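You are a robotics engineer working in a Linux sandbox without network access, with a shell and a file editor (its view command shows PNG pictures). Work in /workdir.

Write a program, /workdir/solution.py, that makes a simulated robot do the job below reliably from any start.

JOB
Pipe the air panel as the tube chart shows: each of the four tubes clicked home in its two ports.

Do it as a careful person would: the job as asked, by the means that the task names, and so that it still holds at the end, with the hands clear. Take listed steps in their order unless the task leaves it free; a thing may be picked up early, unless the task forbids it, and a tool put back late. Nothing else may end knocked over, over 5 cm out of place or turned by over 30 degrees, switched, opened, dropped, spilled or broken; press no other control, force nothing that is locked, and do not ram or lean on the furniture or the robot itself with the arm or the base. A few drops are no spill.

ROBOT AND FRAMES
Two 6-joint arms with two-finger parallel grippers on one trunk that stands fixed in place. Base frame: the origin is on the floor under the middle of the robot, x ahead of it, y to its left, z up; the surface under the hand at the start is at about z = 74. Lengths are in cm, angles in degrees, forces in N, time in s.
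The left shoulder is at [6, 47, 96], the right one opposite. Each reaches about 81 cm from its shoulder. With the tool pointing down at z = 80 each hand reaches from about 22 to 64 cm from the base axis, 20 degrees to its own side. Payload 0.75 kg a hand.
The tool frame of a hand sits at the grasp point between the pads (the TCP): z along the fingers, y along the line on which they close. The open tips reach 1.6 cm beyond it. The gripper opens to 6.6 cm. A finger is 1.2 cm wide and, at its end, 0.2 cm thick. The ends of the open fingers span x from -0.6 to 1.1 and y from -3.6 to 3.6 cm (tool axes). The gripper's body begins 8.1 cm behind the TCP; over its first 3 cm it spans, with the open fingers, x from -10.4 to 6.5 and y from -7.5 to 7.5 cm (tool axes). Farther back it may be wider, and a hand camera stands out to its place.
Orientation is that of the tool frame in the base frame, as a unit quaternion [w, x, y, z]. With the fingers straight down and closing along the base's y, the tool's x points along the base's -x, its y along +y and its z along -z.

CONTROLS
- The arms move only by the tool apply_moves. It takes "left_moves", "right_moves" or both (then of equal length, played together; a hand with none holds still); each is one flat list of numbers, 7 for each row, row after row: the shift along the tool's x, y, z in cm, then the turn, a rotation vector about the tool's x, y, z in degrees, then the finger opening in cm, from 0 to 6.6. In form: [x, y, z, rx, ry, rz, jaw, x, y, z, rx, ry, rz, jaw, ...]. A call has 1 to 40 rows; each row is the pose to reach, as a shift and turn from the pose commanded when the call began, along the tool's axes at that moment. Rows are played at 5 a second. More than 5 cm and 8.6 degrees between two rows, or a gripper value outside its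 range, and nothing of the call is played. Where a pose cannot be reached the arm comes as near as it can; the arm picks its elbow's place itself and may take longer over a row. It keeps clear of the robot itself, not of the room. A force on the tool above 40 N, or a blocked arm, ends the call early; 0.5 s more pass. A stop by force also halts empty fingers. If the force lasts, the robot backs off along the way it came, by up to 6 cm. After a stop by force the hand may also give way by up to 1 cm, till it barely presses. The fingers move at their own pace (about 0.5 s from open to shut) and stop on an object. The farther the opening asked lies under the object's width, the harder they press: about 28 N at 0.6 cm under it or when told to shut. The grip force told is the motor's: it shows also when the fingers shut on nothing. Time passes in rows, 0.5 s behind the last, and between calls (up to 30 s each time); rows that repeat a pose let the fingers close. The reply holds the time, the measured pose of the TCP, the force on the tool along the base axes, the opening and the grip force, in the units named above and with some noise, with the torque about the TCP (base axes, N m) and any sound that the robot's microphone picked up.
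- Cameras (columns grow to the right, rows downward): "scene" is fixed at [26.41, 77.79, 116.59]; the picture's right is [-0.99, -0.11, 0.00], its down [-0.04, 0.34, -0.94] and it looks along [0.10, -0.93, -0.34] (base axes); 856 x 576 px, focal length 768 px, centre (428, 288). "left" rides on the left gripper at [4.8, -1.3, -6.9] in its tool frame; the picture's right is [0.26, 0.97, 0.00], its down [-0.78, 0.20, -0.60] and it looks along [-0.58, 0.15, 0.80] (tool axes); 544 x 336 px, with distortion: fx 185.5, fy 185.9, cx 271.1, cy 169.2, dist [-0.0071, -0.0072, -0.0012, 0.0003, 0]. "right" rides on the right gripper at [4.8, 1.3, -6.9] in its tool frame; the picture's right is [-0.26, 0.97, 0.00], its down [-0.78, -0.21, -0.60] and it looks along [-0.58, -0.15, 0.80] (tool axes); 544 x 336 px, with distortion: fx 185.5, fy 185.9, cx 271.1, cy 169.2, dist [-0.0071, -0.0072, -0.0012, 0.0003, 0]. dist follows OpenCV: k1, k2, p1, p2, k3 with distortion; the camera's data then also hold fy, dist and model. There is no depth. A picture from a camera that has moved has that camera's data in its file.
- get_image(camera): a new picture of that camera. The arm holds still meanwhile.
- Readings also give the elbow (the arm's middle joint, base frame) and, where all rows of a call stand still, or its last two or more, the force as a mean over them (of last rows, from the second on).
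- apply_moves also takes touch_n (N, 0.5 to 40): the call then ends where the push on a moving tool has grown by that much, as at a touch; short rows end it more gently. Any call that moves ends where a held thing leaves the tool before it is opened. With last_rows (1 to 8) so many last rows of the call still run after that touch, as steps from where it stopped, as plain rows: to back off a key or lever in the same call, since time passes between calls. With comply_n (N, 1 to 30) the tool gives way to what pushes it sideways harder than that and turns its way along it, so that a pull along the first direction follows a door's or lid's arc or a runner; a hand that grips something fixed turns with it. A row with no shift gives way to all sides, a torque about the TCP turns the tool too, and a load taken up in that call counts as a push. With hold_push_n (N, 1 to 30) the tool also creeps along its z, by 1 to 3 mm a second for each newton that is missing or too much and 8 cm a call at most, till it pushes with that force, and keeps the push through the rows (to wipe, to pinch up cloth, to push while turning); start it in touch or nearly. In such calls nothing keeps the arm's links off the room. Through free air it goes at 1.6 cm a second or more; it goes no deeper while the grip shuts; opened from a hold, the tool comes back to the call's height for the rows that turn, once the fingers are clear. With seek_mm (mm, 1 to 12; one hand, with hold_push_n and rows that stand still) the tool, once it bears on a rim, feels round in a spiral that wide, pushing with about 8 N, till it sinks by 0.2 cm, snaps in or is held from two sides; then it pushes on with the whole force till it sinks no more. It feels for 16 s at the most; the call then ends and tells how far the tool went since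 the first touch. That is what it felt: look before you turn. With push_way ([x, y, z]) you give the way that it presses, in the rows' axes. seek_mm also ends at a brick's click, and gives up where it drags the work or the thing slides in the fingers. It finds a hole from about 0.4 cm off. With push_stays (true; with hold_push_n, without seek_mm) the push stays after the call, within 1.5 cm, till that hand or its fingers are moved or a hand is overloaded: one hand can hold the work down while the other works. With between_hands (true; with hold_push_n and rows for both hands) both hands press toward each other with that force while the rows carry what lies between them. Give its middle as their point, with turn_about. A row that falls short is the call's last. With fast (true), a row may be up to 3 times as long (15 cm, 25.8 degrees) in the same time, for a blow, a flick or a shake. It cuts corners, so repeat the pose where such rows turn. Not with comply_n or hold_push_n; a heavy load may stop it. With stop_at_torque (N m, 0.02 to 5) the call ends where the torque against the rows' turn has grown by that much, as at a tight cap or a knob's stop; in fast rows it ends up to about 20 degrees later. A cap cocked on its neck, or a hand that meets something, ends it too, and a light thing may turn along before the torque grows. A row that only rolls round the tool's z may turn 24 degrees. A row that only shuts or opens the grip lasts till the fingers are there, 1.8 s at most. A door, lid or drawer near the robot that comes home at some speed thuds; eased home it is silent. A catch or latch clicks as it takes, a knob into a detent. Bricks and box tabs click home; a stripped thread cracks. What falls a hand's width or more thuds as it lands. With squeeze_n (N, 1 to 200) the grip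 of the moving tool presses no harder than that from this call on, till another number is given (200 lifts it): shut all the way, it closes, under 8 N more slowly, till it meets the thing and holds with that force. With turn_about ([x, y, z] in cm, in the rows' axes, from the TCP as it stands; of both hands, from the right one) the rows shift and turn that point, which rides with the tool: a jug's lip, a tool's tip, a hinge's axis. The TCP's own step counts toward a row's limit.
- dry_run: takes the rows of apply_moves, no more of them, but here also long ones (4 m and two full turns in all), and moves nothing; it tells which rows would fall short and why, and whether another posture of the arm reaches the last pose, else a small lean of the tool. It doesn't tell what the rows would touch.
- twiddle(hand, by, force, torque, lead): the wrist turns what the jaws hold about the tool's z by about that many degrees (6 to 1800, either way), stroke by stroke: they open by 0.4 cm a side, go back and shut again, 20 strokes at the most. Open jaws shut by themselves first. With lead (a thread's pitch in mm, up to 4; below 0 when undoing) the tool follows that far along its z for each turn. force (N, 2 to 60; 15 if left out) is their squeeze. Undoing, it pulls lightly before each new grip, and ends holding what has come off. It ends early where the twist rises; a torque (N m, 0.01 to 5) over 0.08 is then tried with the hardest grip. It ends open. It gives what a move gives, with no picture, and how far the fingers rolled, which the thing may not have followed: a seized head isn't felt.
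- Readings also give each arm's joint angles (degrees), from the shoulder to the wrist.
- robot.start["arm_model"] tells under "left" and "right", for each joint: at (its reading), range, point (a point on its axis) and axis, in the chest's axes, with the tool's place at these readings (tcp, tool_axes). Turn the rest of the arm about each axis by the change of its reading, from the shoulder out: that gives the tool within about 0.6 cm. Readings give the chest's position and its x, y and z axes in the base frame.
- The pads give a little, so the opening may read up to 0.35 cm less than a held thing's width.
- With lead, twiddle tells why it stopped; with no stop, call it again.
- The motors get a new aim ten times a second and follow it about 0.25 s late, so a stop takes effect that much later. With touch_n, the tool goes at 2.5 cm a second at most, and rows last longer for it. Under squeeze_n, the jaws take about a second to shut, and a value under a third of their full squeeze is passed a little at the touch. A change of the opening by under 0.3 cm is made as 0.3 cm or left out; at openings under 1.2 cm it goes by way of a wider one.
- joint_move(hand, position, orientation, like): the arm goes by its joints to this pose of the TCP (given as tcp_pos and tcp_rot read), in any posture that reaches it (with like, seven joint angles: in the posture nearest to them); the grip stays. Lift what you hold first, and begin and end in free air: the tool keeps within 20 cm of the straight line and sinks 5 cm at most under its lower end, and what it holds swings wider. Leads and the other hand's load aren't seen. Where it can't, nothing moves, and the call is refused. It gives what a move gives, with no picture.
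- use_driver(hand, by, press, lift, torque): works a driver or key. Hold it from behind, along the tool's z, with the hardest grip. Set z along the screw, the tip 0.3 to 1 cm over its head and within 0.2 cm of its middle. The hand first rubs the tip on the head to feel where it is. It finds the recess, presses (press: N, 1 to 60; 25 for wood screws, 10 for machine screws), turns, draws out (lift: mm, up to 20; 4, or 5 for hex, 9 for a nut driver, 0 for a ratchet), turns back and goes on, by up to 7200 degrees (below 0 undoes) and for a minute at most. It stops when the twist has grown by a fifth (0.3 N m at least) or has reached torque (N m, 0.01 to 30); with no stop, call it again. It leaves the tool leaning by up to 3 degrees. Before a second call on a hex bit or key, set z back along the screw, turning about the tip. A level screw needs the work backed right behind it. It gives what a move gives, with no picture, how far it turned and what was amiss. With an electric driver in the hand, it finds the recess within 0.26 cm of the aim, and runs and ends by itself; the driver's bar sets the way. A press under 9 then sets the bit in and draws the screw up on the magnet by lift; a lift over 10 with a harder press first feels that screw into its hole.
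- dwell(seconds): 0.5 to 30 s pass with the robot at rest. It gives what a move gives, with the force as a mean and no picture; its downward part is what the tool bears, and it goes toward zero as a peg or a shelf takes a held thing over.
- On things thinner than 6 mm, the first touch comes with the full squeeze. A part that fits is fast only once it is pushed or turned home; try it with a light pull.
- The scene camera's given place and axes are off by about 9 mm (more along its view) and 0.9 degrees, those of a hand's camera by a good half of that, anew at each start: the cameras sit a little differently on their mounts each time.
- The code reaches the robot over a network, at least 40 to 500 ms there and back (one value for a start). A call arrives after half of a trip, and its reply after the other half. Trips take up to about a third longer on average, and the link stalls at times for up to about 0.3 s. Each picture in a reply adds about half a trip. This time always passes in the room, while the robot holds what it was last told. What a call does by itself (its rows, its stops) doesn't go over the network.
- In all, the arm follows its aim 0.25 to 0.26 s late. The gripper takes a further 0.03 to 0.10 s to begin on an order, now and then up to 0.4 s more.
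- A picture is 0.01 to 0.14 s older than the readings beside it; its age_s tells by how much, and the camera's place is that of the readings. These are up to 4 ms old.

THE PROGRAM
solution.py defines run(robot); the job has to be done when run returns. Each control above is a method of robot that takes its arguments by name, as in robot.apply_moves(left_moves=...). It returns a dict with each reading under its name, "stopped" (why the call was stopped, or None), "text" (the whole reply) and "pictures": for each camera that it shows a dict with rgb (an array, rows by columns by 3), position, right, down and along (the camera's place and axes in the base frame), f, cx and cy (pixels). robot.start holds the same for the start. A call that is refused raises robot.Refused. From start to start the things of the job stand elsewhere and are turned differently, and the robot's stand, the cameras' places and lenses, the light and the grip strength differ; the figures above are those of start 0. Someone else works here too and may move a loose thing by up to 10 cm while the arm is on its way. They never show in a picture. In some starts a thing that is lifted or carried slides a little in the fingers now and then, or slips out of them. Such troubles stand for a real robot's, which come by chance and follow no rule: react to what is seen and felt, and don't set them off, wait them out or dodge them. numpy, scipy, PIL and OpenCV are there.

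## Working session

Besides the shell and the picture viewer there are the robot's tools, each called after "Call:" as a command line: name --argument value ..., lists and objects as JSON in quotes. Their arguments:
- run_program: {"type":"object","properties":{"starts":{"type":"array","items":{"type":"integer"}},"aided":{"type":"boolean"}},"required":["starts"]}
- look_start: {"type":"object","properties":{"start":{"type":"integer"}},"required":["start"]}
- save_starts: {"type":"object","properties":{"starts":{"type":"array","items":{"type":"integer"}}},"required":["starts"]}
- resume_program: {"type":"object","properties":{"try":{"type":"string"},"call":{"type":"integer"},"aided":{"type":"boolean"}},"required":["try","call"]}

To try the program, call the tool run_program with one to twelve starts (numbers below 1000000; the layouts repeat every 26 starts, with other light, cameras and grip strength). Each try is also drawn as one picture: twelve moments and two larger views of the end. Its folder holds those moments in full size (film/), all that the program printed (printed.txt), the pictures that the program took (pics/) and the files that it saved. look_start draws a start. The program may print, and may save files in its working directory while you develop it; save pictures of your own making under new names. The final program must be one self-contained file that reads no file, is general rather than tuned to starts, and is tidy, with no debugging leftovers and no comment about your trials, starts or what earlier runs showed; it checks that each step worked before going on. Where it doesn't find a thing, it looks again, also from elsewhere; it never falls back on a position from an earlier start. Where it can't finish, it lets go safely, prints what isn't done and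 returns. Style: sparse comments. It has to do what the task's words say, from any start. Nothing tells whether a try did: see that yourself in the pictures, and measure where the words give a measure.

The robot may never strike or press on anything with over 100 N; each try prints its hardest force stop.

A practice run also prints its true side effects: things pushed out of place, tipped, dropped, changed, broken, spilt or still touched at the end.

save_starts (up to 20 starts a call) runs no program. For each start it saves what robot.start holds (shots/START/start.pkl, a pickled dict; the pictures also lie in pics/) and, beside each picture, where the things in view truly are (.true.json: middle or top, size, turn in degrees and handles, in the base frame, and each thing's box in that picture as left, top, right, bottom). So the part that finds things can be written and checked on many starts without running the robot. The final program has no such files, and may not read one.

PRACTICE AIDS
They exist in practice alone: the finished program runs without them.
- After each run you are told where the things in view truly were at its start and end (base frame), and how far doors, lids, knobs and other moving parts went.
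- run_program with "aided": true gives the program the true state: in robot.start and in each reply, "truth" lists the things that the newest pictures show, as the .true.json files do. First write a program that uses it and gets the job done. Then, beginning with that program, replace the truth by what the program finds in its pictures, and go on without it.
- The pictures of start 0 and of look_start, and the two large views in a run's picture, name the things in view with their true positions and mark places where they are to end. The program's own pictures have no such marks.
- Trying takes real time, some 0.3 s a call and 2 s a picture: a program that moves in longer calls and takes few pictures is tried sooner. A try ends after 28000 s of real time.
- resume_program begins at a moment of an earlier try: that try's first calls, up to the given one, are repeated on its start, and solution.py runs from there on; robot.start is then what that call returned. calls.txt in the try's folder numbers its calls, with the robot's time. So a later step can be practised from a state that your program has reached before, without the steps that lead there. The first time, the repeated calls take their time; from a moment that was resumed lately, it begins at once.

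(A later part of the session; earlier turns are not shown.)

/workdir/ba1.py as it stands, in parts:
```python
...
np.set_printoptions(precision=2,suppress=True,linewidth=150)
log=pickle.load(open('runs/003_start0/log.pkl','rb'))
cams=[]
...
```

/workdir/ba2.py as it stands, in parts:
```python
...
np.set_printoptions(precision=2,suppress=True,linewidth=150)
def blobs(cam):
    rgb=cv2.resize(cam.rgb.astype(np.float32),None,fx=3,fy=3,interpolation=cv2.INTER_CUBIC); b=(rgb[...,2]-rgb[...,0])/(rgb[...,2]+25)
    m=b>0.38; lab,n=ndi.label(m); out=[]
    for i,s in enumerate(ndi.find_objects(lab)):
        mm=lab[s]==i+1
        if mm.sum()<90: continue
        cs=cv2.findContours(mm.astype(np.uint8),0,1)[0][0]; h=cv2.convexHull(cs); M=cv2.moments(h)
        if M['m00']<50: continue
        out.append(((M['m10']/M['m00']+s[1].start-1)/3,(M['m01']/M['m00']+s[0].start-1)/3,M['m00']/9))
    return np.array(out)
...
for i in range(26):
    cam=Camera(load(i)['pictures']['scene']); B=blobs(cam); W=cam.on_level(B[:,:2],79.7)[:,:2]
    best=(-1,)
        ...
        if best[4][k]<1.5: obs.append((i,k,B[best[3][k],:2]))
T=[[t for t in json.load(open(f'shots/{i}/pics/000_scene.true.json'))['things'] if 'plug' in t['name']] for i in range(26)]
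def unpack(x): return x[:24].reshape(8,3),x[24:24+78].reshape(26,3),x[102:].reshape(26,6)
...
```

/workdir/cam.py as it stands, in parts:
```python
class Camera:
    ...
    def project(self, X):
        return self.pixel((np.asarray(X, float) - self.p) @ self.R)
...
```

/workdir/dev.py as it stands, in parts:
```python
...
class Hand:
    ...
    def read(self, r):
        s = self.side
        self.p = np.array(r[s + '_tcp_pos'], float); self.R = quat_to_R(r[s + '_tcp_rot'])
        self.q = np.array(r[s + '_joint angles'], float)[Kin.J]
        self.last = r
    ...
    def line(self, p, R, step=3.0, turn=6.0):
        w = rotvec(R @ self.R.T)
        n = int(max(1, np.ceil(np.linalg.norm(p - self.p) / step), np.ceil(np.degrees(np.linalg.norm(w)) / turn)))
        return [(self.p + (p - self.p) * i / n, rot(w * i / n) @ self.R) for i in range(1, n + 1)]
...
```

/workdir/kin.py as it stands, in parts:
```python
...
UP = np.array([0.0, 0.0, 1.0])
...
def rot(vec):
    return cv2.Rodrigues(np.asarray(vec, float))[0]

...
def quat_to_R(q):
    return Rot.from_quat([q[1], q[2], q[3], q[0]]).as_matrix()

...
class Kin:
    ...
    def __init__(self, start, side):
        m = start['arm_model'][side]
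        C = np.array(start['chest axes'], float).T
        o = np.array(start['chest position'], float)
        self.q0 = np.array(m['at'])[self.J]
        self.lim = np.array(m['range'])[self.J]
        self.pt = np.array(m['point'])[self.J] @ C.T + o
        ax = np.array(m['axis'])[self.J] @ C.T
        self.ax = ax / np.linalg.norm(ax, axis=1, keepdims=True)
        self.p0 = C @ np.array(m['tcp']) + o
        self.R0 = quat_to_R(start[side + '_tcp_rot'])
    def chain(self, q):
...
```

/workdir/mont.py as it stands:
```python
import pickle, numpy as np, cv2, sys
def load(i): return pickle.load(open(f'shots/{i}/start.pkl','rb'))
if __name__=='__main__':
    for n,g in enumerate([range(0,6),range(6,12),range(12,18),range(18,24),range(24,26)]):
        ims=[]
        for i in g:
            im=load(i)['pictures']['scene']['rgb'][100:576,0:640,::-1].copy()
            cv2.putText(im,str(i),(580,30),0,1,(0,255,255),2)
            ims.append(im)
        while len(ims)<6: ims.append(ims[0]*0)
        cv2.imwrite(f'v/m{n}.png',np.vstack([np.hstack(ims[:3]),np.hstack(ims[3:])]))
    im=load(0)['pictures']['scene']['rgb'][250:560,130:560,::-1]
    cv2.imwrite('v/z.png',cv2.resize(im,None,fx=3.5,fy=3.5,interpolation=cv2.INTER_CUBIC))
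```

```bash
cd /workdir; sed -i "s/if 'plug' in t\['name'\]\]/if 'plug' in t['name'] and 'box' in t]/; s/(rgb\[...,2\]+25)/(abs(rgb[...,2])+25)/" ba2.py; time python3 ba2.py
```

```text
[[  8.44  16.26  79.36]
 [  0.01  16.31  79.32]
 [  0.     6.74  79.32]
 [ -0.02   2.25  79.34]
 [ -0.01  -2.25  79.34]
 [ -0.    -6.75  79.33]
 [  8.41  -2.78  79.37]
 [  8.41 -15.8   79.38]]
[[ 47.29  -0.35   0.03   0.     0.57   0.21  -0.03  -0.45   0.1    8.  ]
 [ 47.4    9.58  -0.22   0.9   -0.38  -1.13   0.4   -0.06   0.26   8.  ]
 [ 47.11  -4.76   0.72  -0.1   -0.6   -0.11  -0.31  -0.07  -0.56   8.  ]
 [ 47.31  -0.68  -0.3    0.03   1.3    0.35   0.53  -0.57   0.26   8.  ]
 [ 47.48  -1.85  -0.42  -0.98   1.77   0.26   0.02   0.18  -0.48   8.  ]
 [ 47.38   9.66   0.12   0.23   0.35  -0.39  -0.46  -0.48  -0.12   8.  ]
 [ 52.3   10.19   0.49  -0.18  -0.25  -0.3   -0.62   0.38   0.15   8.  ]
 [ 47.27  -0.38  -0.1    0.68   0.76   0.18  -0.42   0.53   0.3    8.  ]
 [ 47.28   9.77  -0.17   0.76  -0.55  -0.51  -0.01   0.39   0.23   8.  ]
 [ 47.7   -7.31  -0.29   0.08   0.11  -0.38   0.58   0.32  -0.66   8.  ]
 [ 47.34 -10.31  -0.37   0.59   1.29  -0.23  -0.4   -0.98   0.79   8.  ]
 [ 47.42  -0.59   0.23  -0.05   1.58  -0.51  -0.11  -0.7   -0.31   7.  ]
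 [ 47.42  -4.86   0.18   0.34  -0.71  -0.73  -0.44  -0.32   0.03   8.  ]
 [ 52.37   9.59  -0.27   0.01   0.17  -0.19  -0.39  -0.09   0.11   8.  ]
 [ 47.43  -9.21   0.66   0.38  -1.98  -0.56   0.1   -0.06  -0.26   8.  ]
 [ 47.37   9.38  -0.3   -0.16   0.46  -0.03   0.09   0.02   0.02   8.  ]
 [ 52.31   9.83   0.04   0.25   0.64  -0.25  -0.66  -0.01   0.32   8.  ]
 [ 47.53   4.54   0.18  -1.66   0.19  -0.     0.29  -0.06  -0.57   8.  ]
 [ 47.31  -0.33   0.13  -0.04  -0.61  -0.08  -0.19  -0.99   0.09   8.  ]
 [ 47.23   4.55   0.33   0.71   0.72   0.59   0.33  -0.25   0.47   8.  ]
 [ 52.25   9.67  -0.09   1.43   0.06   0.47   0.62   1.26  -0.41   8.  ]
 [ 47.25  -5.44   0.11   0.16   0.04   0.16   0.45  -0.43  -0.32   8.  ]
 [ 47.42  -0.13   0.75  -0.05   0.06  -0.24   0.12   0.25  -0.69   8.  ]
 [ 47.57  -1.94  -0.68   0.33  -0.14  -0.85   0.68   0.18  -0.02   8.  ]
 [ 47.16   4.72   0.32   0.33   0.35  -0.57  -0.49   0.03  -0.11   8.  ]
 [ 47.31  -9.95  -0.04  -0.38   0.56  -0.41  -0.76  -0.04  -0.17   8.  ]]
0.06575369750862592
real	1m40.395s
user	1m43.804s
sys	0m0.538s
```

```bash
cd /workdir; cat > ba3.py <<'E'
from kin import *
exec(open('cam.py').read())
import pickle, json, copy
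from mont import load
from scipy.optimize import least_squares
from scipy import ndimage as ndi
np.set_printoptions(precision=2,suppress=True,linewidth=150)
src=open('ba2.py').read(); exec(src[src.index('def blobs'):src.index('M0=')])
M=np.array([[8.4,16.25],[0,16.25],[0,6.75],[0,2.25],[0,-2.25],[0,-6.75],[8.4,-2.75],[8.4,-15.75]]); O=np.array([47.3,-0.2,0])
X=np.c_[M,[79.34]*8]+O
log=pickle.load(open('runs/003_start0/log.pkl','rb'))
cams=[]
for n,kw,r in log:
    for c,p in r['pictures'].items():
        cam=Camera(p); cam.name=c; cam.reply=r
        if c!='scene': cams.append(cam)
def fixed(c,e):
    c=copy.copy(c); c.p=c.p+e[:3]; c.R=rot(np.radians(e[3:]))@c.R; return c
out=[]
for n,cam in enumerate(cams):
    B=blobs(cam)
    if len(B)<3: continue
    q=cam.project(X); best=(-1,)
    for b in B[:,:2]:
        for k in range(8):
            if np.linalg.norm(b-q[k])>45: continue
            d=np.linalg.norm((q+b-q[k])[:,None]-B[None,:,:2],axis=2); s=np.exp(-d.min(1)**2/200).sum()
            if s>best[0]: best=(s,d.argmin(1),d.min(1))
    if best[0]<0: continue
    ks=[k for k in range(8) if best[2][k]<20 and B[best[1][k],2]>0.6*(185/np.linalg.norm(X[k]-cam.p))**2]
    if len(ks)<4: continue
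    f=lambda e: np.r_[((fixed(cam,e).project(X[ks])-B[best[1][ks],:2])/0.3).ravel(),e[:3]/1,e[3:]/4]
    s=least_squares(f,np.zeros(6),loss='soft_l1'); e=s.x
    c2=fixed(cam,e); r=cam.reply; tp=np.array(r[cam.name+'_tcp_pos']); tR=quat_to_R(r[cam.name+'_tcp_rot'])
    tcp=c2.p+c2.R@cam.R.T@(tp-cam.p)
    print(n,cam.name,len(ks),e,'tool-axes rot',tR.T@e[3:],'tcp err',tcp-tp,'res',np.abs(s.fun[:-6]).mean()*.3)
    out.append(c2)
pickle.dump([(c.p,c.R,c.f,c.c,c.k,c.rgb) for c in out],open('ba3.pkl','wb'))
M_,P,E=pickle.load(open('ba2.pkl','rb'))
def rect(cam,O,yaw,z):
    u,v=np.meshgrid(np.arange(14,-8,-1/30),np.arange(22,-24,-1/30),indexing='ij')
    W=np.stack([u,v,0*u+z],-1)@rot(UP*np.radians(yaw)).T+O
    m=cam.project(W).astype(np.float32); return cv2.remap(cam.rgb,m[...,0],m[...,1],cv2.INTER_CUBIC)
ims=[]
for z in [77.4,74.3]:
    A=[rect(fixed(Camera(load(i)['pictures']['scene']),E[i]),np.r_[P[i,:2],0],P[i,2],z) for i in [1,3,5,7,13,16,6,12,14,18,20,21]]
    im=np.mean(A,0).astype(np.uint8)[...,::-1].copy()
    for u in range(-8,15,2): cv2.line(im,(0,(14-u)*30),(14,(14-u)*30),(0,0,255)); cv2.putText(im,str(u),(16,(14-u)*30+4),0,.45,(0,0,255))
    for v in range(-24,23,2): cv2.line(im,((22-v)*30,0),((22-v)*30,14),(0,0,255)); cv2.putText(im,str(v),((22-v)*30-8,28),0,.45,(0,0,255))
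    ims.append(im)
cv2.imwrite('v/z.png',np.vstack(ims))
E
python3 ba3.py
```

```text
0 right 4 [ 0.69 -0.7   0.08  1.93  0.14 -2.77] tool-axes rot [-1.97  0.18  2.74] tcp err [ 0.6  -0.68  0.01] res 0.25969694544639665Traceback (most recent call last):
  File "/workdir/ba3.py", line 34, in <module>
    c2=fixed(cam,e); r=cam.reply; tp=np.array(r[cam.name+'_tcp_pos']); tR=quat_to_R(r[cam.name+'_tcp_rot'])
                                              ~^^^^^^^^^^^^^^^^^^^^^
KeyError: 'left_tcp_pos'
```

View /workdir/v/z.png

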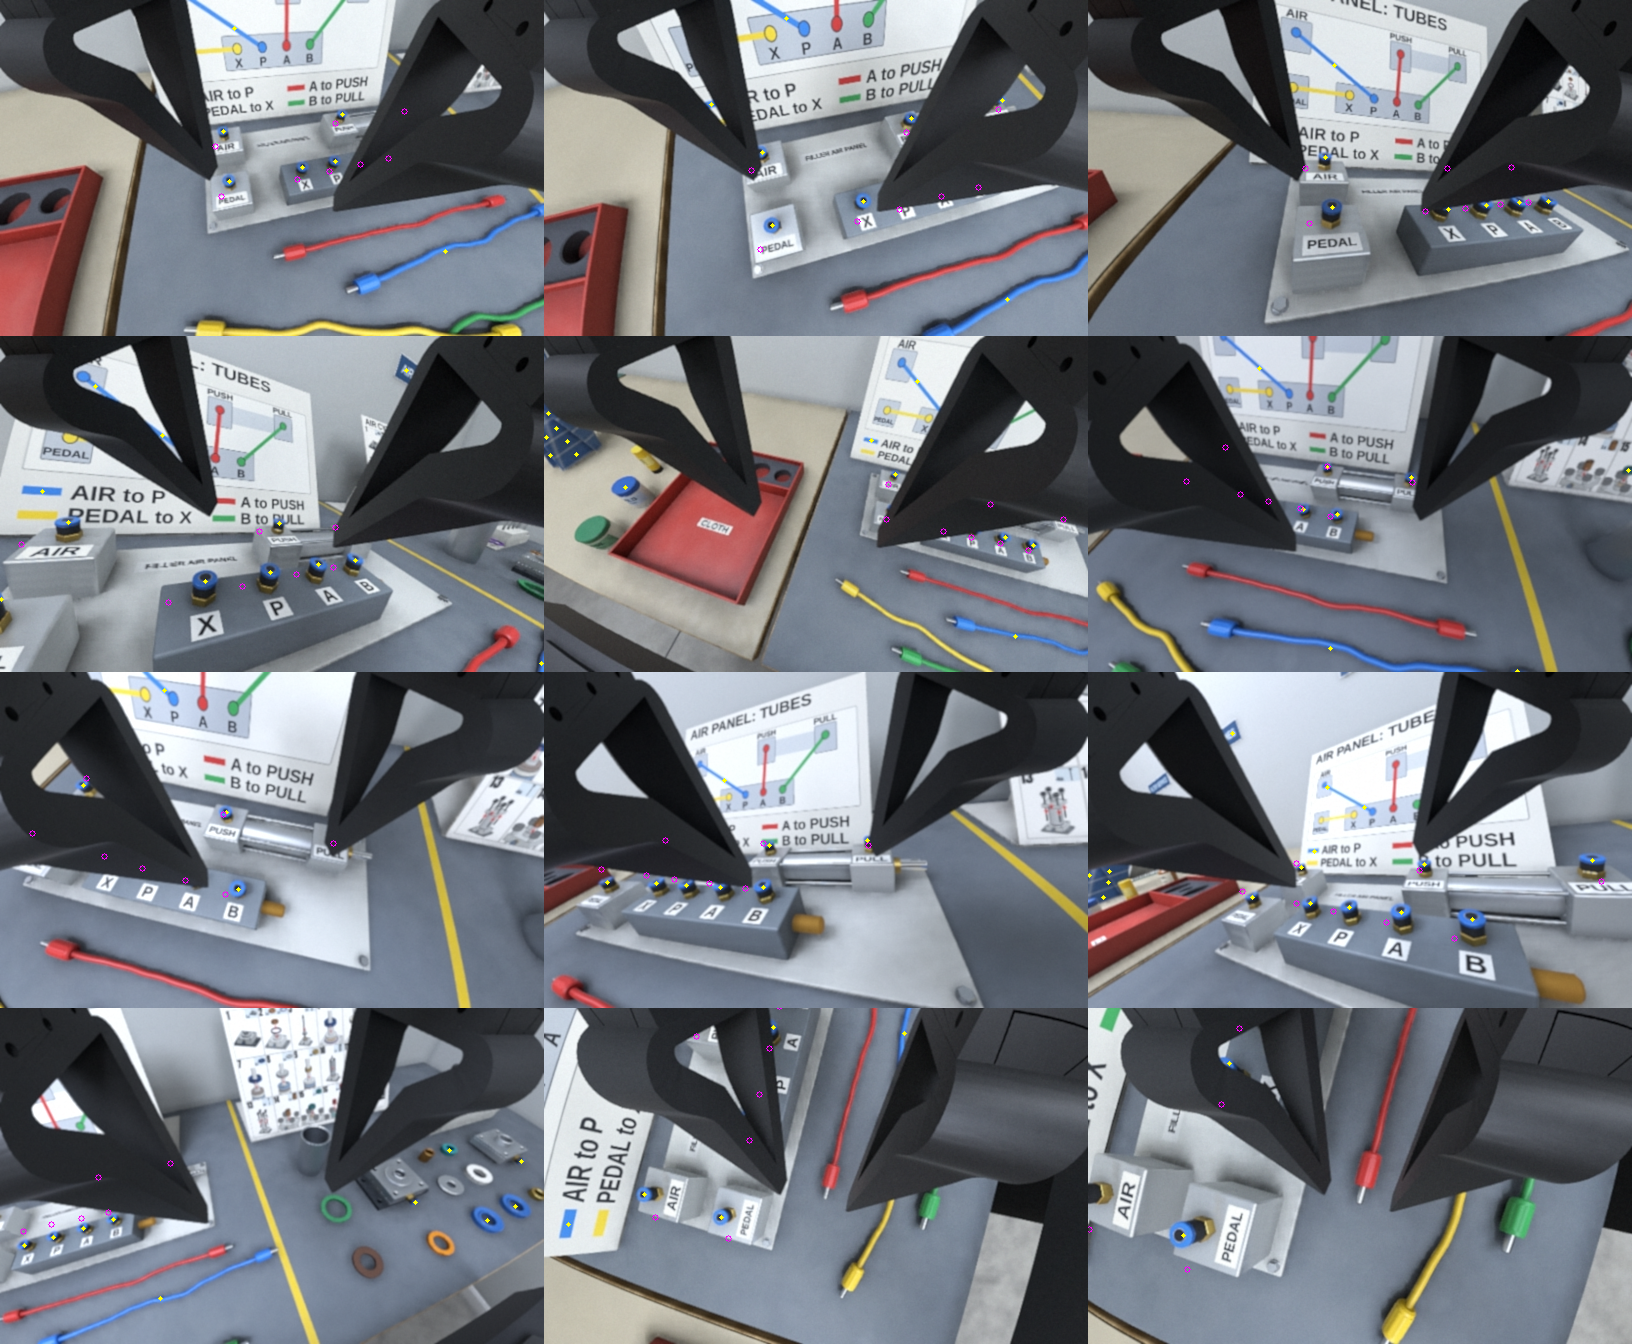

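```bash
cd /workdir; python3 - <<'E'
s=open('ba3.py').read()
s=s.replace("for n,kw,r in log:\n","for n,kw,r in log:\n    if 'left_tcp_pos' in r: last=r\n").replace("cam.reply=r","cam.reply=last")
open('ba3.py','w').write(s)
E
python3 ba3.py; python3 -c "
import pickle
log=pickle.load(open('/workdir/runs/003_start0/log.pkl','rb'))
print(log[3][2].keys(), log[3][2]['text'])"
```

```text
0 right 4 [ 0.69 -0.7   0.08  1.93  0.14 -2.77] tool-axes rot [-1.97  0.18  2.74] tcp err [ 0.6  -0.68  0.01] res 0.25969694544639665
2 left 5 [ 0.36  0.78  0.47 -0.85  3.88  2.17] tool-axes rot [ 2.68  2.93 -2.17] tcp err [-0.06  0.85  0.19] res 0.04996908450419824
3 left 5 [-0.41  1.01  0.49 -0.05  2.36  1.63] tool-axes rot [ 1.46  2.01 -1.42] tcp err [-0.7   1.11  0.34] res 0.42909259906629
4 left 5 [ 0.42  0.94 -0.38 -0.75  2.5   3.38] tool-axes rot [-0.06  1.77 -3.88] tcp err [ 0.41  1.32 -0.67] res 0.4711412416587223
5 left 6 [ 0.68  1.07 -0.37 -0.24  2.84  3.54] tool-axes rot [-0.75  2.01 -4.01] tcp err [ 0.81  1.49 -0.7 ] res 0.21081664445439208
7 right 4 [-0.5  -0.01 -0.03  1.56 -0.77 -3.64] tool-axes rot [-0.97 -1.46  3.63] tcp err [-0.34 -0.13  0.06] res 0.05787952705495414
9 right 6 [-0.39  0.21 -0.21  3.05  0.19 -2.64] tool-axes rot [-1.02 -1.38  3.66] tcp err [-0.28  0.07 -0.09] res 0.3420957404022822
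10 right 6 [-0.73  0.08 -0.19  3.35  0.7  -2.29] tool-axes rot [-0.8  -1.63  3.7 ] tcp err [-0.59 -0.07 -0.03] res 0.12217134091206577
11 right 4 [ 0.21  0.25 -0.17  1.26 -0.62 -3.61] tool-axes rot [-1.27 -0.64  3.6 ] tcp err [ 0.19  0.11 -0.15] res 0.061996060346828585
18 left 5 [ 0.22  0.83  0.25 -0.32  3.8   2.7 ] tool-axes rot [ 3.13  0.97 -3.33] tcp err [0.07 0.95 0.06] res 0.48359217584055614
19 left 7 [ 0.58  0.34 -0.25 -3.5   2.48  1.44] tool-axes rot [ 1.78 -1.06 -4.03] tcp err [ 0.67  0.42 -0.19] res 0.10573052497692459
20 left 5 [ 0.57  0.32 -0.25 -3.93  1.63  1.51] tool-axes rot [ 1.25 -1.76 -3.97] tcp err [ 0.69  0.47 -0.08] res 0.10962228648082331
dict_keys(['stopped', 'text', 'taken', 'truth', 'pictures']) taken
```

View /workdir/v/z.png

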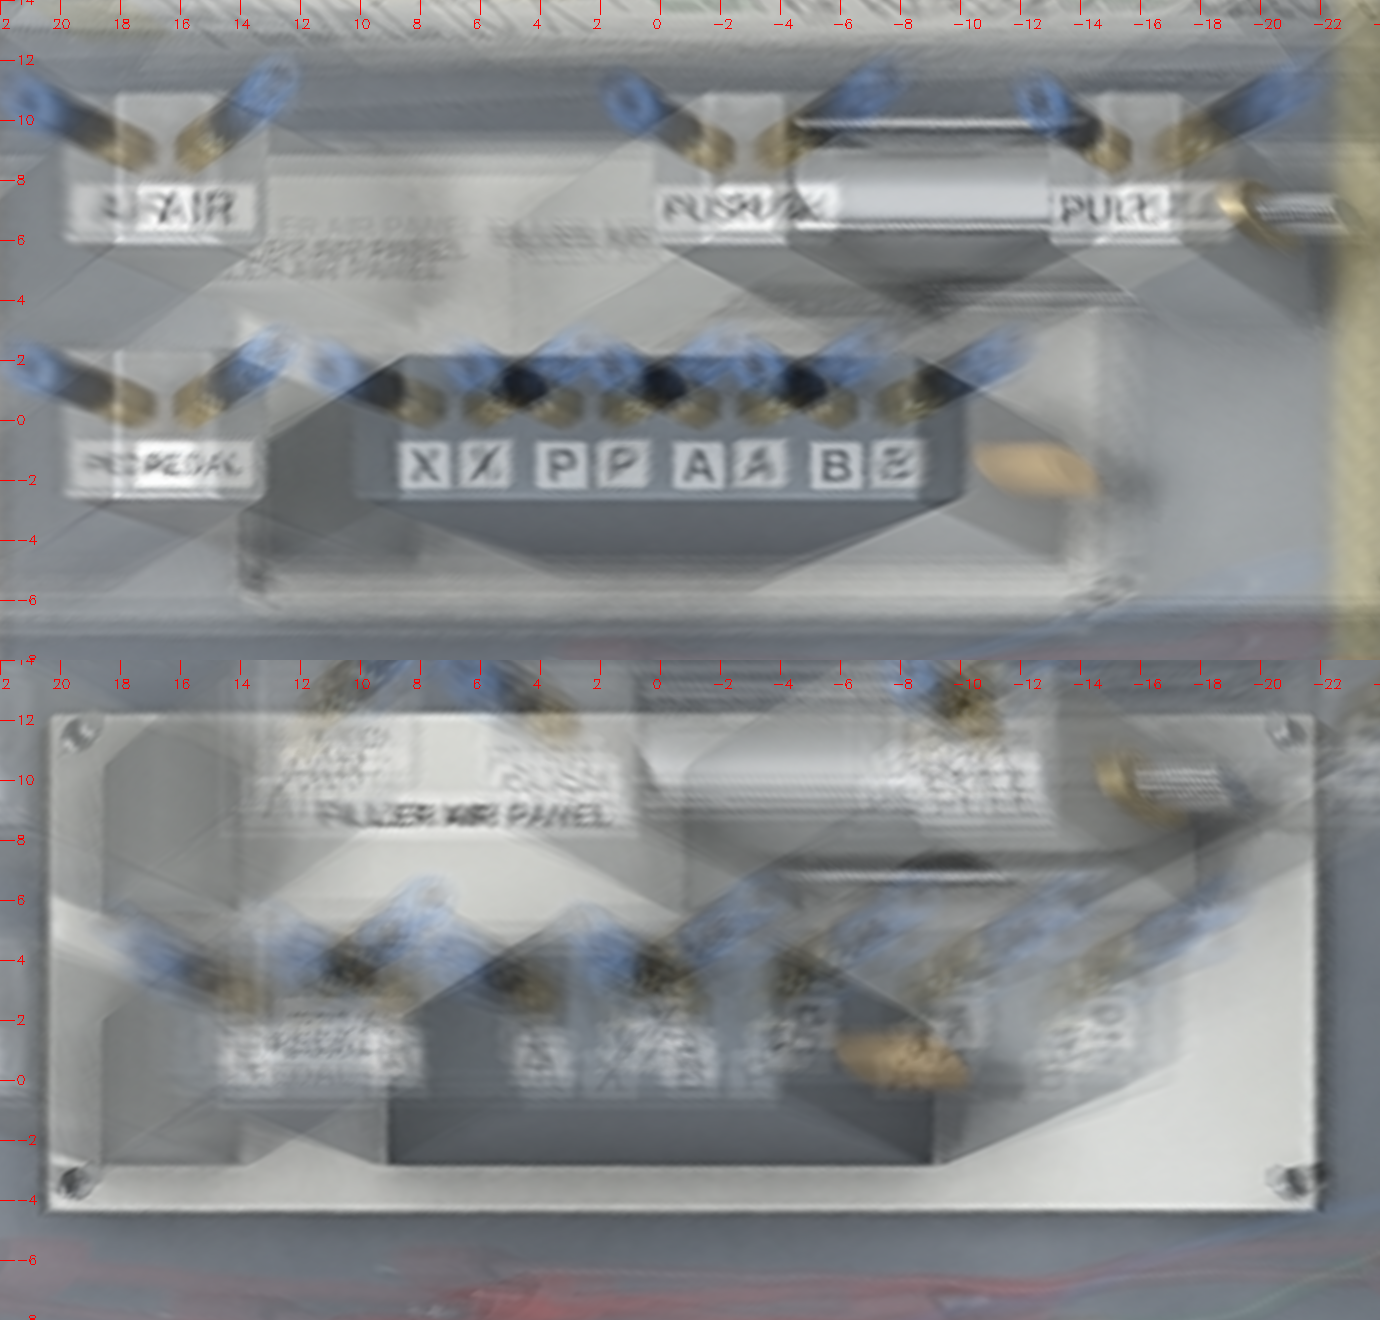

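```bash
cd /workdir; python3 - <<'E'
s=open('ba3.py').read()
s=s[:s.index('ims=[]\nfor z')]+'''
A=lambda z,L: np.mean([rect(fixed(Camera(load(i)['pictures']['scene']),E[i]),np.r_[P[i,:2],0],P[i,2],z) for i in L],0)
for z in [77.7,77.8,77.9,78.0]:
    a=A(z,[1,3,5,7,13,16]).mean(2);b=A(z,[6,12,14,18,20,21]).mean(2)
    print(z,[np.round(cv2.phaseCorrelate(a[y:y+60,x:x+w].copy(),b[y:y+60,x:x+w].copy())[0],1) for y,x,w in [(440,380,560),(440,80,180),(180,80,180),(180,660,180)]])
im=np.vstack([A(77.88,[1,3,5,7,13,16,6,12,14,18,20,21])[60:540]]).astype(np.uint8)[...,::-1].copy()
for u in range(-4,13,1): cv2.line(im,(0,(12-u)*30),(14,(12-u)*30),(0,0,255)); cv2.putText(im,str(u),(16,(12-u)*30+4),0,.45,(0,0,255))
for v in range(-24,23,1): cv2.line(im,((22-v)*30,225),((22-v)*30,239),(0,0,255)); cv2.putText(im,str(v),((22-v)*30-8,253),0,.4,(0,0,255))
cv2.imwrite('v/z.png',im)
'''
exec(s.replace("print(n,cam","(n,cam"))
E
```

```text
77.7 [array([-25.1,   0.2]), array([-14.4,   1.3]), array([-30.7,  -0.1]), array([-1.3,  1.9])]
77.8 [array([-14.2,  -0.1]), array([  1. , -10.9]), array([ 1.1, -1. ]), array([-283.4, -133.4])]
77.9 [array([-1.9, -0.3]), array([-0.8, -0.7]), array([-8.7, -0.7]), array([-4.5,  5.2])]
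78.0 [array([ 4.8, -0.3]), array([ 5.4, -7.8]), array([6.1, 0.3]), array([  2.8, -13.3])]
```

View /workdir/v/z.png

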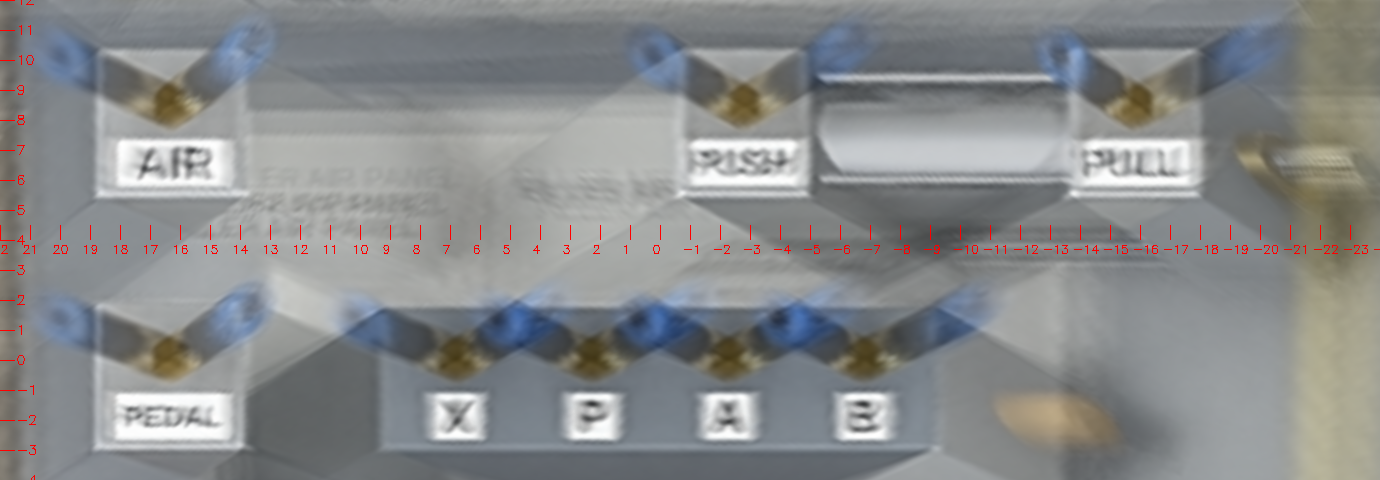

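```bash
cd /workdir; mkdir -p src; cat > src/a_base.py <<'E'
"""Pipes the air panel: eight plugs, each picked up with a leaning hand, stood upright and clicked into its port."""
import copy

import cv2
import numpy as np
from scipy import ndimage
from scipy.spatial.transform import Rotation

UP = np.array([0.0, 0.0, 1.0])
TABLE = 74.0

CHART = {'red': ('A', 'PUSH'), 'green': ('B', 'PULL'), 'blue': ('P', 'AIR'), 'yellow': ('X', 'PEDAL')}

# The panel in its own frame: x to the back, y to the left, from the middle of the valve's ports.
PORTS = {'X': (0, 6.75), 'P': (0, 2.25), 'A': (0, -2.25), 'B': (0, -6.75),
         'PEDAL': (0, 16.25), 'AIR': (8.4, 16.25), 'PUSH': (8.4, -2.75), 'PULL': (8.4, -15.75)}
PLATE = (-4.3, 12.2, -21.8, 20.3)
BLOCKS = [(-3.0, 1.8, -9.2, 9.2), (-3.0, 1.85, 13.85, 18.65), (5.5, 10.35, 13.85, 18.65), (5.5, 10.35, -17.95, -0.7)]
PLATE_TOP, BLOCK_TOP, NUT_TOP, COLLAR_FOOT, MOUTH = 74.3, 78.0, 78.5, 79.25, 79.55
COLLAR_R, BARREL_R, NUT_R = 0.63, 0.55, 0.66
LABEL_X, LABEL_HALF = (-2.65, -1.15), (0.9, 1.8)

# A plug, along its axis from the middle of its body.
BODY_R, BODY_HALF, STEM_R, TIP = 0.75, 1.25, 0.27, 2.7


def unit(v):
    v = np.asarray(v, float)
    return v / np.maximum(np.linalg.norm(v, axis=-1, keepdims=True), 1e-12)


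def rot(vec):
    return Rotation.from_rotvec(vec).as_matrix()


def rotvec(R):
    return Rotation.from_matrix(R).as_rotvec()


def heading(deg):
    return np.array([np.cos(np.radians(deg)), np.sin(np.radians(deg)), 0.0])


def angle(a, b):
    return np.degrees(np.arccos(np.clip(np.sum(unit(a) * unit(b), -1), -1, 1)))


def across(axis):
    a = unit(np.cross(axis, np.eye(3)[np.argmin(np.abs(axis))]))
    return a, np.cross(axis, a)


def cylinder(start, end, radius, n=24):
    a, b = across(unit(end - start))
    t = np.linspace(0, 2 * np.pi, n, endpoint=False)[:, None]
    ring = radius * (a * np.cos(t) + b * np.sin(t))
    return np.vstack([start + ring, end + ring])


def tool_axes(azimuth, lean):
    """Fingers down with the tool's -x towards the azimuth, then raised towards it by the lean."""
    h, t = heading(azimuth), np.radians(lean)
    z = h * np.sin(t) - UP * np.cos(t)
    x = -h * np.cos(t) - UP * np.sin(t)
    return np.column_stack([x, np.cross(z, x), z])


E
cat > src/b_view.py <<'E'
class View:
    """A picture with its camera's pose (p, R) and its colour maps."""

    def __init__(self, picture):
        self.p = np.array(picture['position'], float)
        u, _, vt = np.linalg.svd(np.column_stack([picture['right'], picture['down'], picture['along']]))
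        self.R = u @ vt
        self.f = np.array([picture['f'], picture.get('fy', picture['f'])], float)
        self.c = np.array([picture['cx'], picture['cy']], float)
        self.k = np.array(picture.get('dist', np.zeros(5)), float)
        rgb = cv2.GaussianBlur(picture['rgb'].astype(np.float32), (0, 0), 0.6)
        self.size = np.array(rgb.shape[1::-1])
        top, low = rgb.max(2), rgb.min(2)
        grey = (top - low < 0.25 * top) & (top > 70) & (top < 245)
        if grey.sum() > 500:
            cast = rgb[grey].mean(0) / np.array([0.97, 1.0, 1.05], np.float32)
            rgb = rgb * (cast.mean() / cast)
        self.rgb = rgb
        r, g, b = np.moveaxis(rgb, 2, 0)
        self.light = rgb.mean(2)
        self.tint = {'red': r - np.maximum(g, b), 'green': g - np.maximum(r, b),
                     'blue': b - 0.7 * r - 0.3 * g, 'yellow': 0.5 * (r + g) - b - np.abs(r - g)}
        self.tint = {c: np.maximum(t, 0) for c, t in self.tint.items()}
        self.hidden = np.zeros(rgb.shape[:2], np.float32)
        self.cache = {}

    def share(self, colour):
        """0 to 1: how surely each pixel has this colour."""
        if colour not in self.cache:
            low, high = {'red': (0.33, 0.5), 'green': (0.13, 0.27), 'blue': (0.27, 0.42), 'yellow': (0.25, 0.42)}[colour]
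            self.cache[colour] = np.clip((self.tint[colour] / (self.rgb.max(2) + 15) - low) / (high - low), 0, 1)
        return self.cache[colour]

    def moved(self, e):
        """The same picture from a camera shifted by e[:3] and turned by e[3:] (radians)."""
        other = copy.copy(self)
        other.p, other.R = self.p + e[:3], rot(e[3:]) @ self.R
        return other

    def warp(self, n):
        k1, k2, p1, p2, k3 = self.k
        x, y = n[..., 0], n[..., 1]
        r2 = np.minimum(x * x + y * y, 4.0)
        g = r2 * (k1 + r2 * (k2 + r2 * k3))
        return np.stack([x * g + 2 * p1 * x * y + p2 * (r2 + 2 * x * x), y * g + p1 * (r2 + 2 * y * y) + 2 * p2 * x * y], -1)

    def pixel(self, local):
        n = np.clip(local[..., :2] / np.maximum(local[..., 2:], 0.05), -9, 9)
        return (n + self.warp(n)) * self.f + self.c

    def project(self, X):
        return self.pixel((X - self.p) @ self.R)

    def depth(self, X):
        return (X - self.p) @ self.R[:, 2]

    def ray(self, px):
        n = d = (np.asarray(px, float) - self.c) / self.f
        for _ in range(8):
            n = d - self.warp(n)
        return unit(np.concatenate([n, np.ones_like(n[..., :1])], -1) @ self.R.T)

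    def on_level(self, px, z):
        v = self.ray(px)
        return self.p + v * (z - self.p[2]) / np.minimum(v[..., 2:], -1e-3)

    def inside(self, px, margin=0):
        return np.all((px >= margin) & (px <= self.size - 1 - margin), -1)

    def shows(self, X, margin=3):
        px = self.project(X)
        return self.inside(px, margin) & (self.depth(X) > 1.5) & (sample(self.hidden, px) < 0.5)

    def outline(self, corners, spacing=2.0):
        """Points along the outline of a convex body, and the outline's outward normals in the picture."""
        px = self.project(corners)
        a = cv2.convexHull(px.astype(np.float32), returnPoints=False)[:, 0]
        b = np.roll(a, -1)
        side = px[b] - px[a]
        length = np.linalg.norm(side, axis=1)
        run = np.r_[0, np.cumsum(length)]
        at = np.linspace(0, run[-1], int(np.clip(run[-1] / spacing, 8, 120)) + 2)[1:-1]
        k = np.clip(np.searchsorted(run, at) - 1, 0, len(a) - 1)
        part = ((at - run[k]) / np.maximum(length[k], 1e-9))[:, None]
        X = corners[a[k]] * (1 - part) + corners[b[k]] * part
        normal = unit(side[k][:, ::-1] * [1, -1])
        normal *= np.sign(np.sum(normal * (self.project(X) - px.mean(0)), 1))[:, None]
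        return X, normal

    def slopes(self, X, normal):
        """How far each point's image moves along its normal for each cm that the point moves."""
        px = self.project(X)
        return np.column_stack([np.sum((self.project(X + 0.01 * d) - px) * normal, 1) / 0.01 for d in np.eye(3)])


def sample(image, px):
    px = np.asarray(px)
    at = px.reshape(-1, 2)[:, ::-1].T
    return ndimage.map_coordinates(image, at, order=1, mode='constant').reshape(px.shape[:-1])


def find_edges(image, px, normal, reach, either=False):
    """The clearest fall of the image along each normal: its offset, and the values before and behind it."""
    t = np.arange(-reach - 2.5, reach + 2.51, 0.5)
    profile = sample(image, px[:, None] + t[:, None] * normal[:, None])
    fall = profile[:, 3:-5] + profile[:, 2:-6] - profile[:, 5:-3] - profile[:, 6:-2]
    fall = np.abs(fall) if either else fall
    t = t[4:-4]
    k = np.argmax((fall * np.exp(-0.5 * (t / reach) ** 2))[:, 1:-1], 1) + 1
    rows = np.arange(len(px))
    for _ in range(2):
        k = np.clip(k + (fall[rows, k + 1] > fall[rows, k]) - 1 * (fall[rows, k - 1] > fall[rows, k]), 1, len(t) - 2)
    a, b, c = fall[rows, k - 1], fall[rows, k], fall[rows, k + 1]
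    peak = (b >= a) & (b >= c)
    offset = t[k] + 0.25 * (a - c) / np.minimum(a - 2 * b + c, -1e-6) * peak
    before, behind = profile[rows, k], profile[rows, k + 8]
    return offset, before, np.where(peak, behind, before)


E
cat > src/c_panel.py <<'E'
def rectangle(x0, x1, y0, y1, z):
    return np.array([[x0, y0, z], [x1, y0, z], [x1, y1, z], [x0, y1, z]], float)


class Panel:
    """The panel's place, and the fit of pictures to it."""

    def __init__(self, origin, yaw):
        self.origin, self.R = np.r_[origin[:2], 0.0], rot(UP * np.radians(yaw))
        self.filled = {}

    def world(self, local):
        return np.asarray(local, float) @ self.R.T + self.origin

    def local(self, X):
        return (X - self.origin) @ self.R

    def port(self, name, z=MOUTH):
        return self.world([*PORTS[name], z])

    def label(self, name):
        x, y = PORTS[name]
        half = LABEL_HALF[len(name) > 1]
        return self.world(rectangle(x + LABEL_X[0], x + LABEL_X[1], y - half, y + half, BLOCK_TOP))

    def in_sight(self, view, X):
        """Whether neither a block nor another port's fitting stands between the camera and these points."""
        eye, P = self.local(view.p), self.local(X)
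        d = eye - P
        free = view.shows(X)
        with np.errstate(divide='ignore', invalid='ignore'):
            for x0, x1, y0, y1 in BLOCKS:
                a, b = ([x0, y0, TABLE] - P) / d, ([x1, y1, BLOCK_TOP - 0.03] - P) / d
                enter, leave = np.minimum(a, b).max(1), np.maximum(a, b).min(1)
                free &= ~((enter < leave) & (leave > 0.01) & (enter < 1))
        for name, xy in PORTS.items():
            off = xy - P[:, :2]
            t = np.sum(off * d[:, :2], 1) / np.sum(d[:, :2] ** 2, 1)
            near = np.linalg.norm(off - t[:, None] * d[:, :2], axis=1) < 0.85
            z = P[:, 2] + t * d[:, 2]
            top = MOUTH + (3.0 if name in self.filled else 0.3)
            free &= ~(near & (t > 0) & (t < 1) & (z < top) & (z > BLOCK_TOP - 0.2) & (np.linalg.norm(off, axis=1) > 0.9))
        return free

    def marks(self, view):
        """Outlines that the picture should show: (points, normals, kind)."""
        out = []
        for name in PORTS:
            if view.depth(self.port(name)) < 3:
                continue
            X, n = view.outline(cylinder(self.port(name, COLLAR_FOOT), self.port(name), COLLAR_R))
            keep = X[:, 2] < (COLLAR_FOOT + 0.01 if name in self.filled else np.inf)
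            out.append((X[keep], n[keep], 'blue'))
            if view.depth(self.label(name)).min() > 2 and view.p[2] > BLOCK_TOP + 1:
                out.append((*view.outline(self.label(name), 3.0), 'bright'))
        corners = self.world(rectangle(*PLATE, PLATE_TOP))
        for a, b in zip(corners, np.roll(corners, -1, 0)):
            X = np.linspace(a, b, int(np.linalg.norm(b - a)) + 2)[1:-1]
            n = unit(view.project(X + 0.05 * unit(b - a)) - view.project(X))[:, ::-1] * [1, -1]
            n *= np.sign(np.sum(n * (view.project(X + 0.01 * (X - corners.mean(0))) - view.project(X)), 1))[:, None]
            out.append((X, n, 'plate'))
        seen = [(X, n, kind, self.in_sight(view, X)) for X, n, kind in out if len(X)]
        return [(X[s], n[s], kind) for X, n, kind, s in seen if s.any()]

    def search(self, view, cov, rng):
        """The camera error, drawn from its spread, at which the fittings' colours fall on their places."""
        points, kinds = [], []
        for name in PORTS:
            towards = unit((view.p - self.port(name)) * [1, 1, 0])
            side = np.cross(UP, towards)
            for d in (towards, unit(towards + 1.2 * side), unit(towards - 1.2 * side)):
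                points += [self.port(name, MOUTH - 0.1) + 0.95 * COLLAR_R * d, self.port(name, NUT_TOP - 0.2) + 0.9 * NUT_R * d,
                           self.port(name, (NUT_TOP + COLLAR_FOOT) / 2) + BARREL_R * d]
                kinds += [0, 1, 2]
        points, kinds = np.array(points), np.array(kinds)
        usable = view.depth(points) > 3
        points, kinds = points[usable], kinds[usable]
        if not len(points):
            return np.zeros(6)
        free = 1 - view.hidden
        blue = view.share('blue')
        brass = np.clip((view.rgb[..., 0] - view.rgb[..., 2]) / (view.rgb[..., 0] + 15) * 5 - 1.2, 0, 1) * (1 - view.share('red'))
        dark = np.clip((95 - view.light) / 35, 0, 1) * free * (1 - blue)
        best, spread, prior = np.zeros(6), cov, np.linalg.inv(cov)
        for blur, count in ((2.0, 5000), (1.5, 1500), (1.0, 800), (0.7, 500)):
            e = np.vstack([best, rng.multivariate_normal(best, spread, count)])
            px = view.pixel(np.einsum('nki,nij->nkj', points - view.p - e[:, None, :3], rot(e[:, 3:]) @ view.R))
            b, y, d = (sample(cv2.GaussianBlur(m, (0, 0), blur), px[:, kinds == k]) for k, m in enumerate((blue, brass, dark)))
            n = min(b.shape[1], y.shape[1], d.shape[1])
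            b, y, d = b[:, :n], y[:, :n], d[:, :n]
            score = (np.sqrt(b * y) + 0.5 * np.sqrt(b * d) + 0.15 * (b + y)).sum(1) - 0.08 * np.sum(e @ prior * e, 1)
            order = np.argsort(-score)
            best = e[order[0]]
            off = e[order[:25]] - best
            spread = off.T @ off / 25 + 0.002 * cov
        return best

    def register(self, view, cov, rng):
        """The camera's error, its information matrix and the number of edge points that bear it out."""
        prior = np.linalg.inv(cov)
        e = self.search(view, cov, rng)
        info, good = np.zeros((6, 6)), 0
        for reach in (5, 4, 3, 2, 2, 2):
            now = view.moved(e)
            rows, offsets, weights = [], [], []
            for X, n, kind in self.marks(now):
                px = now.project(X)
                image = view.tint['blue'] if kind == 'blue' else view.light
                offset, before, behind = find_edges(image, px, n, reach)
                at = px + offset[:, None] * n
                if kind == 'blue':
                    ok = (sample(view.share('blue'), at - n) > 0.4) & (behind < 0.6 * before)
                else:
                    ok = (before > 110) & (behind < 0.85 * before) & (behind > 55)
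                    ok &= np.max([sample(view.share(c), at + 2 * n) for c in CHART], 0) < 0.3
                g = now.slopes(X, n)
                rows.append(np.hstack([-g, np.cross(g, X - now.p)])[ok])
                offsets.append(offset[ok])
                weights.append(np.full(ok.sum(), {'blue': 1.0, 'bright': 0.5, 'plate': 0.3}[kind]))
            if sum(map(len, offsets)) < 12:
                return np.zeros(6), np.zeros((6, 6)), 0
            A, d, w0 = np.vstack(rows), np.concatenate(offsets), np.concatenate(weights)
            step = np.zeros(6)
            for _ in range(5):
                w = w0 / (1 + ((d - A @ step) / (0.3 * reach)) ** 2) ** 2
                info = A.T @ (A * w[:, None])
                step = np.linalg.solve(info + prior, A.T @ (w * d) - prior @ e)
            e, good = e + step, int(np.sum(np.abs(d - A @ step) < 0.7))
        return e, info, good


E
cat > lib.py <<'E'
import glob, pickle, numpy as np
for _f in sorted(glob.glob('/workdir/src/[a-w]_*.py')): exec(compile(open(_f).read(),_f,'exec'))
np.set_printoptions(precision=2,suppress=True,linewidth=170)
def load(i): return pickle.load(open(f'/workdir/shots/{i}/start.pkl','rb'))
def grid(ims,cols,out='v/z.png'):
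    ims=list(ims)
    while len(ims)%cols: ims.append(ims[0]*0)
    cv2.imwrite(out,np.vstack([np.hstack(ims[i:i+cols]) for i in range(0,len(ims),cols)]))
def canvas(v,k=2): return cv2.resize(np.clip(v.rgb,0,255).astype(np.uint8)[...,::-1],None,fx=k,fy=k,interpolation=cv2.INTER_CUBIC)
def dots(im,px,k=2,col=(255,0,255),r=0):
    for q in np.reshape(px,(-1,2)):
        cv2.circle(im,(int(round((q[0]+.5)*k-.5)),int(round((q[1]+.5)*k-.5))),r,col,-1)
E
cat > t2.py <<'E'
from lib import *
import time
log=pickle.load(open('runs/003_start0/log.pkl','rb'))
pan=Panel([47.3,-0.2],0); rng=np.random.default_rng(0)
cov=np.diag([.7,.7,.7,.045,.045,.045])**2
ims=[];keep=[]
for n,kw,r in log:
    for c,p in r['pictures'].items():
        v=View(p); t=time.time()
        if c!='scene': v.hidden=cv2.dilate(cv2.morphologyEx((v.light<60).astype(np.uint8),cv2.MORPH_OPEN,np.ones((15,15))),np.ones((5,5))).astype(np.float32)
        e,info,good=pan.register(v,cov,rng); w=v.moved(e); keep.append(w)
        sd=np.sqrt(np.diag(np.linalg.inv(info+np.linalg.inv(cov))))
        print(len(keep)-1,c,good,e[:3],np.degrees(e[3:]),'sd',sd[:3],np.degrees(sd[3:]),'%.2f'%(time.time()-t))
        im=canvas(w)
        for X,nn,k in pan.marks(w): dots(im,w.project(X),r=1)
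        if c!='scene': ims.append(im[::-1,::-1])
grid([ims[i] for i in [4,5,9,10,13,19]],2)
pickle.dump(keep,open('t2.pkl','wb'))
E
python3 t2.py
```

```text
0 scene 283 [0.08 0.45 0.41] [ 0.12 -0.27  0.19] sd [0.19 0.14 0.23] [0.1  0.16 0.1 ] 0.33
1 right 114 [0.07 0.08 0.28] [ 1.21 -0.37 -3.57] sd [0.46 0.33 0.32] [0.37 0.69 0.28] 0.24
2 left 101 [-0.01  0.55  0.36] [-0.44  3.08  1.6 ] sd [0.43 0.29 0.31] [0.33 0.68 0.28] 0.23
3 left 114 [0.16 0.76 0.21] [-0.52  3.18  2.2 ] sd [0.16 0.21 0.15] [0.42 0.42 0.28] 0.24
4 left 148 [0.2  1.11 0.68] [-0.25  3.84  0.69] sd [0.12 0.09 0.07] [0.21 0.33 0.1 ] 0.25
5 left 260 [ 0.45  0.96 -0.11] [-0.44  3.29  3.52] sd [0.05 0.04 0.06] [0.11 0.21 0.1 ] 0.25
6 left 253 [ 0.79  1.15 -0.38] [-0.27  2.97  3.3 ] sd [0.02 0.04 0.04] [0.1  0.16 0.09] 0.25
7 left 111 [-0.05  0.31  0.39] [-1.05  3.17  2.18] sd [0.4  0.24 0.27] [0.3  0.64 0.3 ] 0.24
8 right 98 [-0.37  0.12  0.28] [ 1.11 -0.34 -3.66] sd [0.18 0.32 0.17] [0.53 0.49 0.42] 0.24
9 right 171 [-0.22  0.09  0.08] [ 0.49 -0.43 -3.89] sd [0.12 0.07 0.06] [0.17 0.31 0.1 ] 0.25
10 right 218 [-0.62  0.14  0.03] [ 2.7   0.37 -3.05] sd [0.06 0.05 0.07] [0.11 0.27 0.11] 0.25
11 right 250 [-0.63  0.03 -0.12] [ 3.13  0.99 -2.16] sd [0.03 0.04 0.05] [0.1  0.16 0.1 ] 0.26
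12 right 131 [0.01 0.25 0.36] [ 0.78 -0.57 -3.77] sd [0.33 0.26 0.3 ] [0.39 0.52 0.3 ] 0.23
13 left 117 [0.77 0.82 0.29] [0.51 2.94 2.64] sd [0.09 0.2  0.09] [0.41 0.29 0.24] 0.24
14 left 101 [0.75 1.09 0.3 ] [0.19 2.58 2.44] sd [0.04 0.12 0.05] [0.37 0.18 0.28] 0.23
15 left 112 [0.78 1.46 0.01] [-0.34  1.34  2.24] sd [0.07 0.14 0.17] [0.56 0.68 0.57] 0.23
16 scene 202 [0.04 0.4  0.4 ] [ 0.13 -0.27  0.24] sd [0.2  0.17 0.26] [0.11 0.19 0.11] 0.34
17 left 83 [0.76 1.11 0.3 ] [0.13 2.1  2.75] sd [0.1  0.22 0.2 ] [0.83 0.71 0.89] 0.23
18 scene 204 [0.04 0.37 0.33] [ 0.12 -0.35  0.21] sd [0.2  0.17 0.26] [0.11 0.18 0.1 ] 0.33
19 left 108 [0.71 0.94 0.49] [0.58 2.91 2.6 ] sd [0.06 0.2  0.05] [0.5  0.18 0.77] 0.24
20 left 81 [ 0.66  1.16 -0.45] [1.26 1.29 1.7 ] sd [0.07 0.16 0.22] [0.58 0.45 0.31] 0.22
21 scene 261 [0.08 0.44 0.43] [ 0.13 -0.25  0.2 ] sd [0.19 0.15 0.24] [0.11 0.17 0.1 ] 0.33
22 left 148 [0.34 0.91 0.06] [-0.5   3.64  2.45] sd [0.06 0.09 0.1 ] [0.19 0.25 0.19] 0.25
23 scene 273 [0.07 0.41 0.39] [ 0.13 -0.29  0.2 ] sd [0.19 0.15 0.23] [0.1  0.17 0.1 ] 0.34
24 left 225 [ 0.67  0.35 -0.27] [-3.48  2.57  1.24] sd [0.04 0.04 0.05] [0.11 0.16 0.12] 0.26
25 scene 228 [0.08 0.41 0.39] [ 0.13 -0.28  0.19] sd [0.22 0.16 0.28] [0.14 0.18 0.13] 0.33
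26 left 130 [ 0.51  0.15 -0.48] [-4.03  1.07  1.74] sd [0.08 0.05 0.09] [0.18 0.19 0.23] 0.22
27 scene 250 [0.09 0.44 0.35] [ 0.11 -0.32  0.16] sd [0.21 0.15 0.25] [0.12 0.17 0.11] 0.34
```

```bash
cd /workdir; python3 -c "
import cv2; im=cv2.imread('v/z.png'); cv2.imwrite('v/z.png',np.vstack([im[250:672],im[672+250:672*2],im[672*2+250:]])[:, :]) if (np:=__import__('numpy')) else 0"
```

```text
(no output)
```

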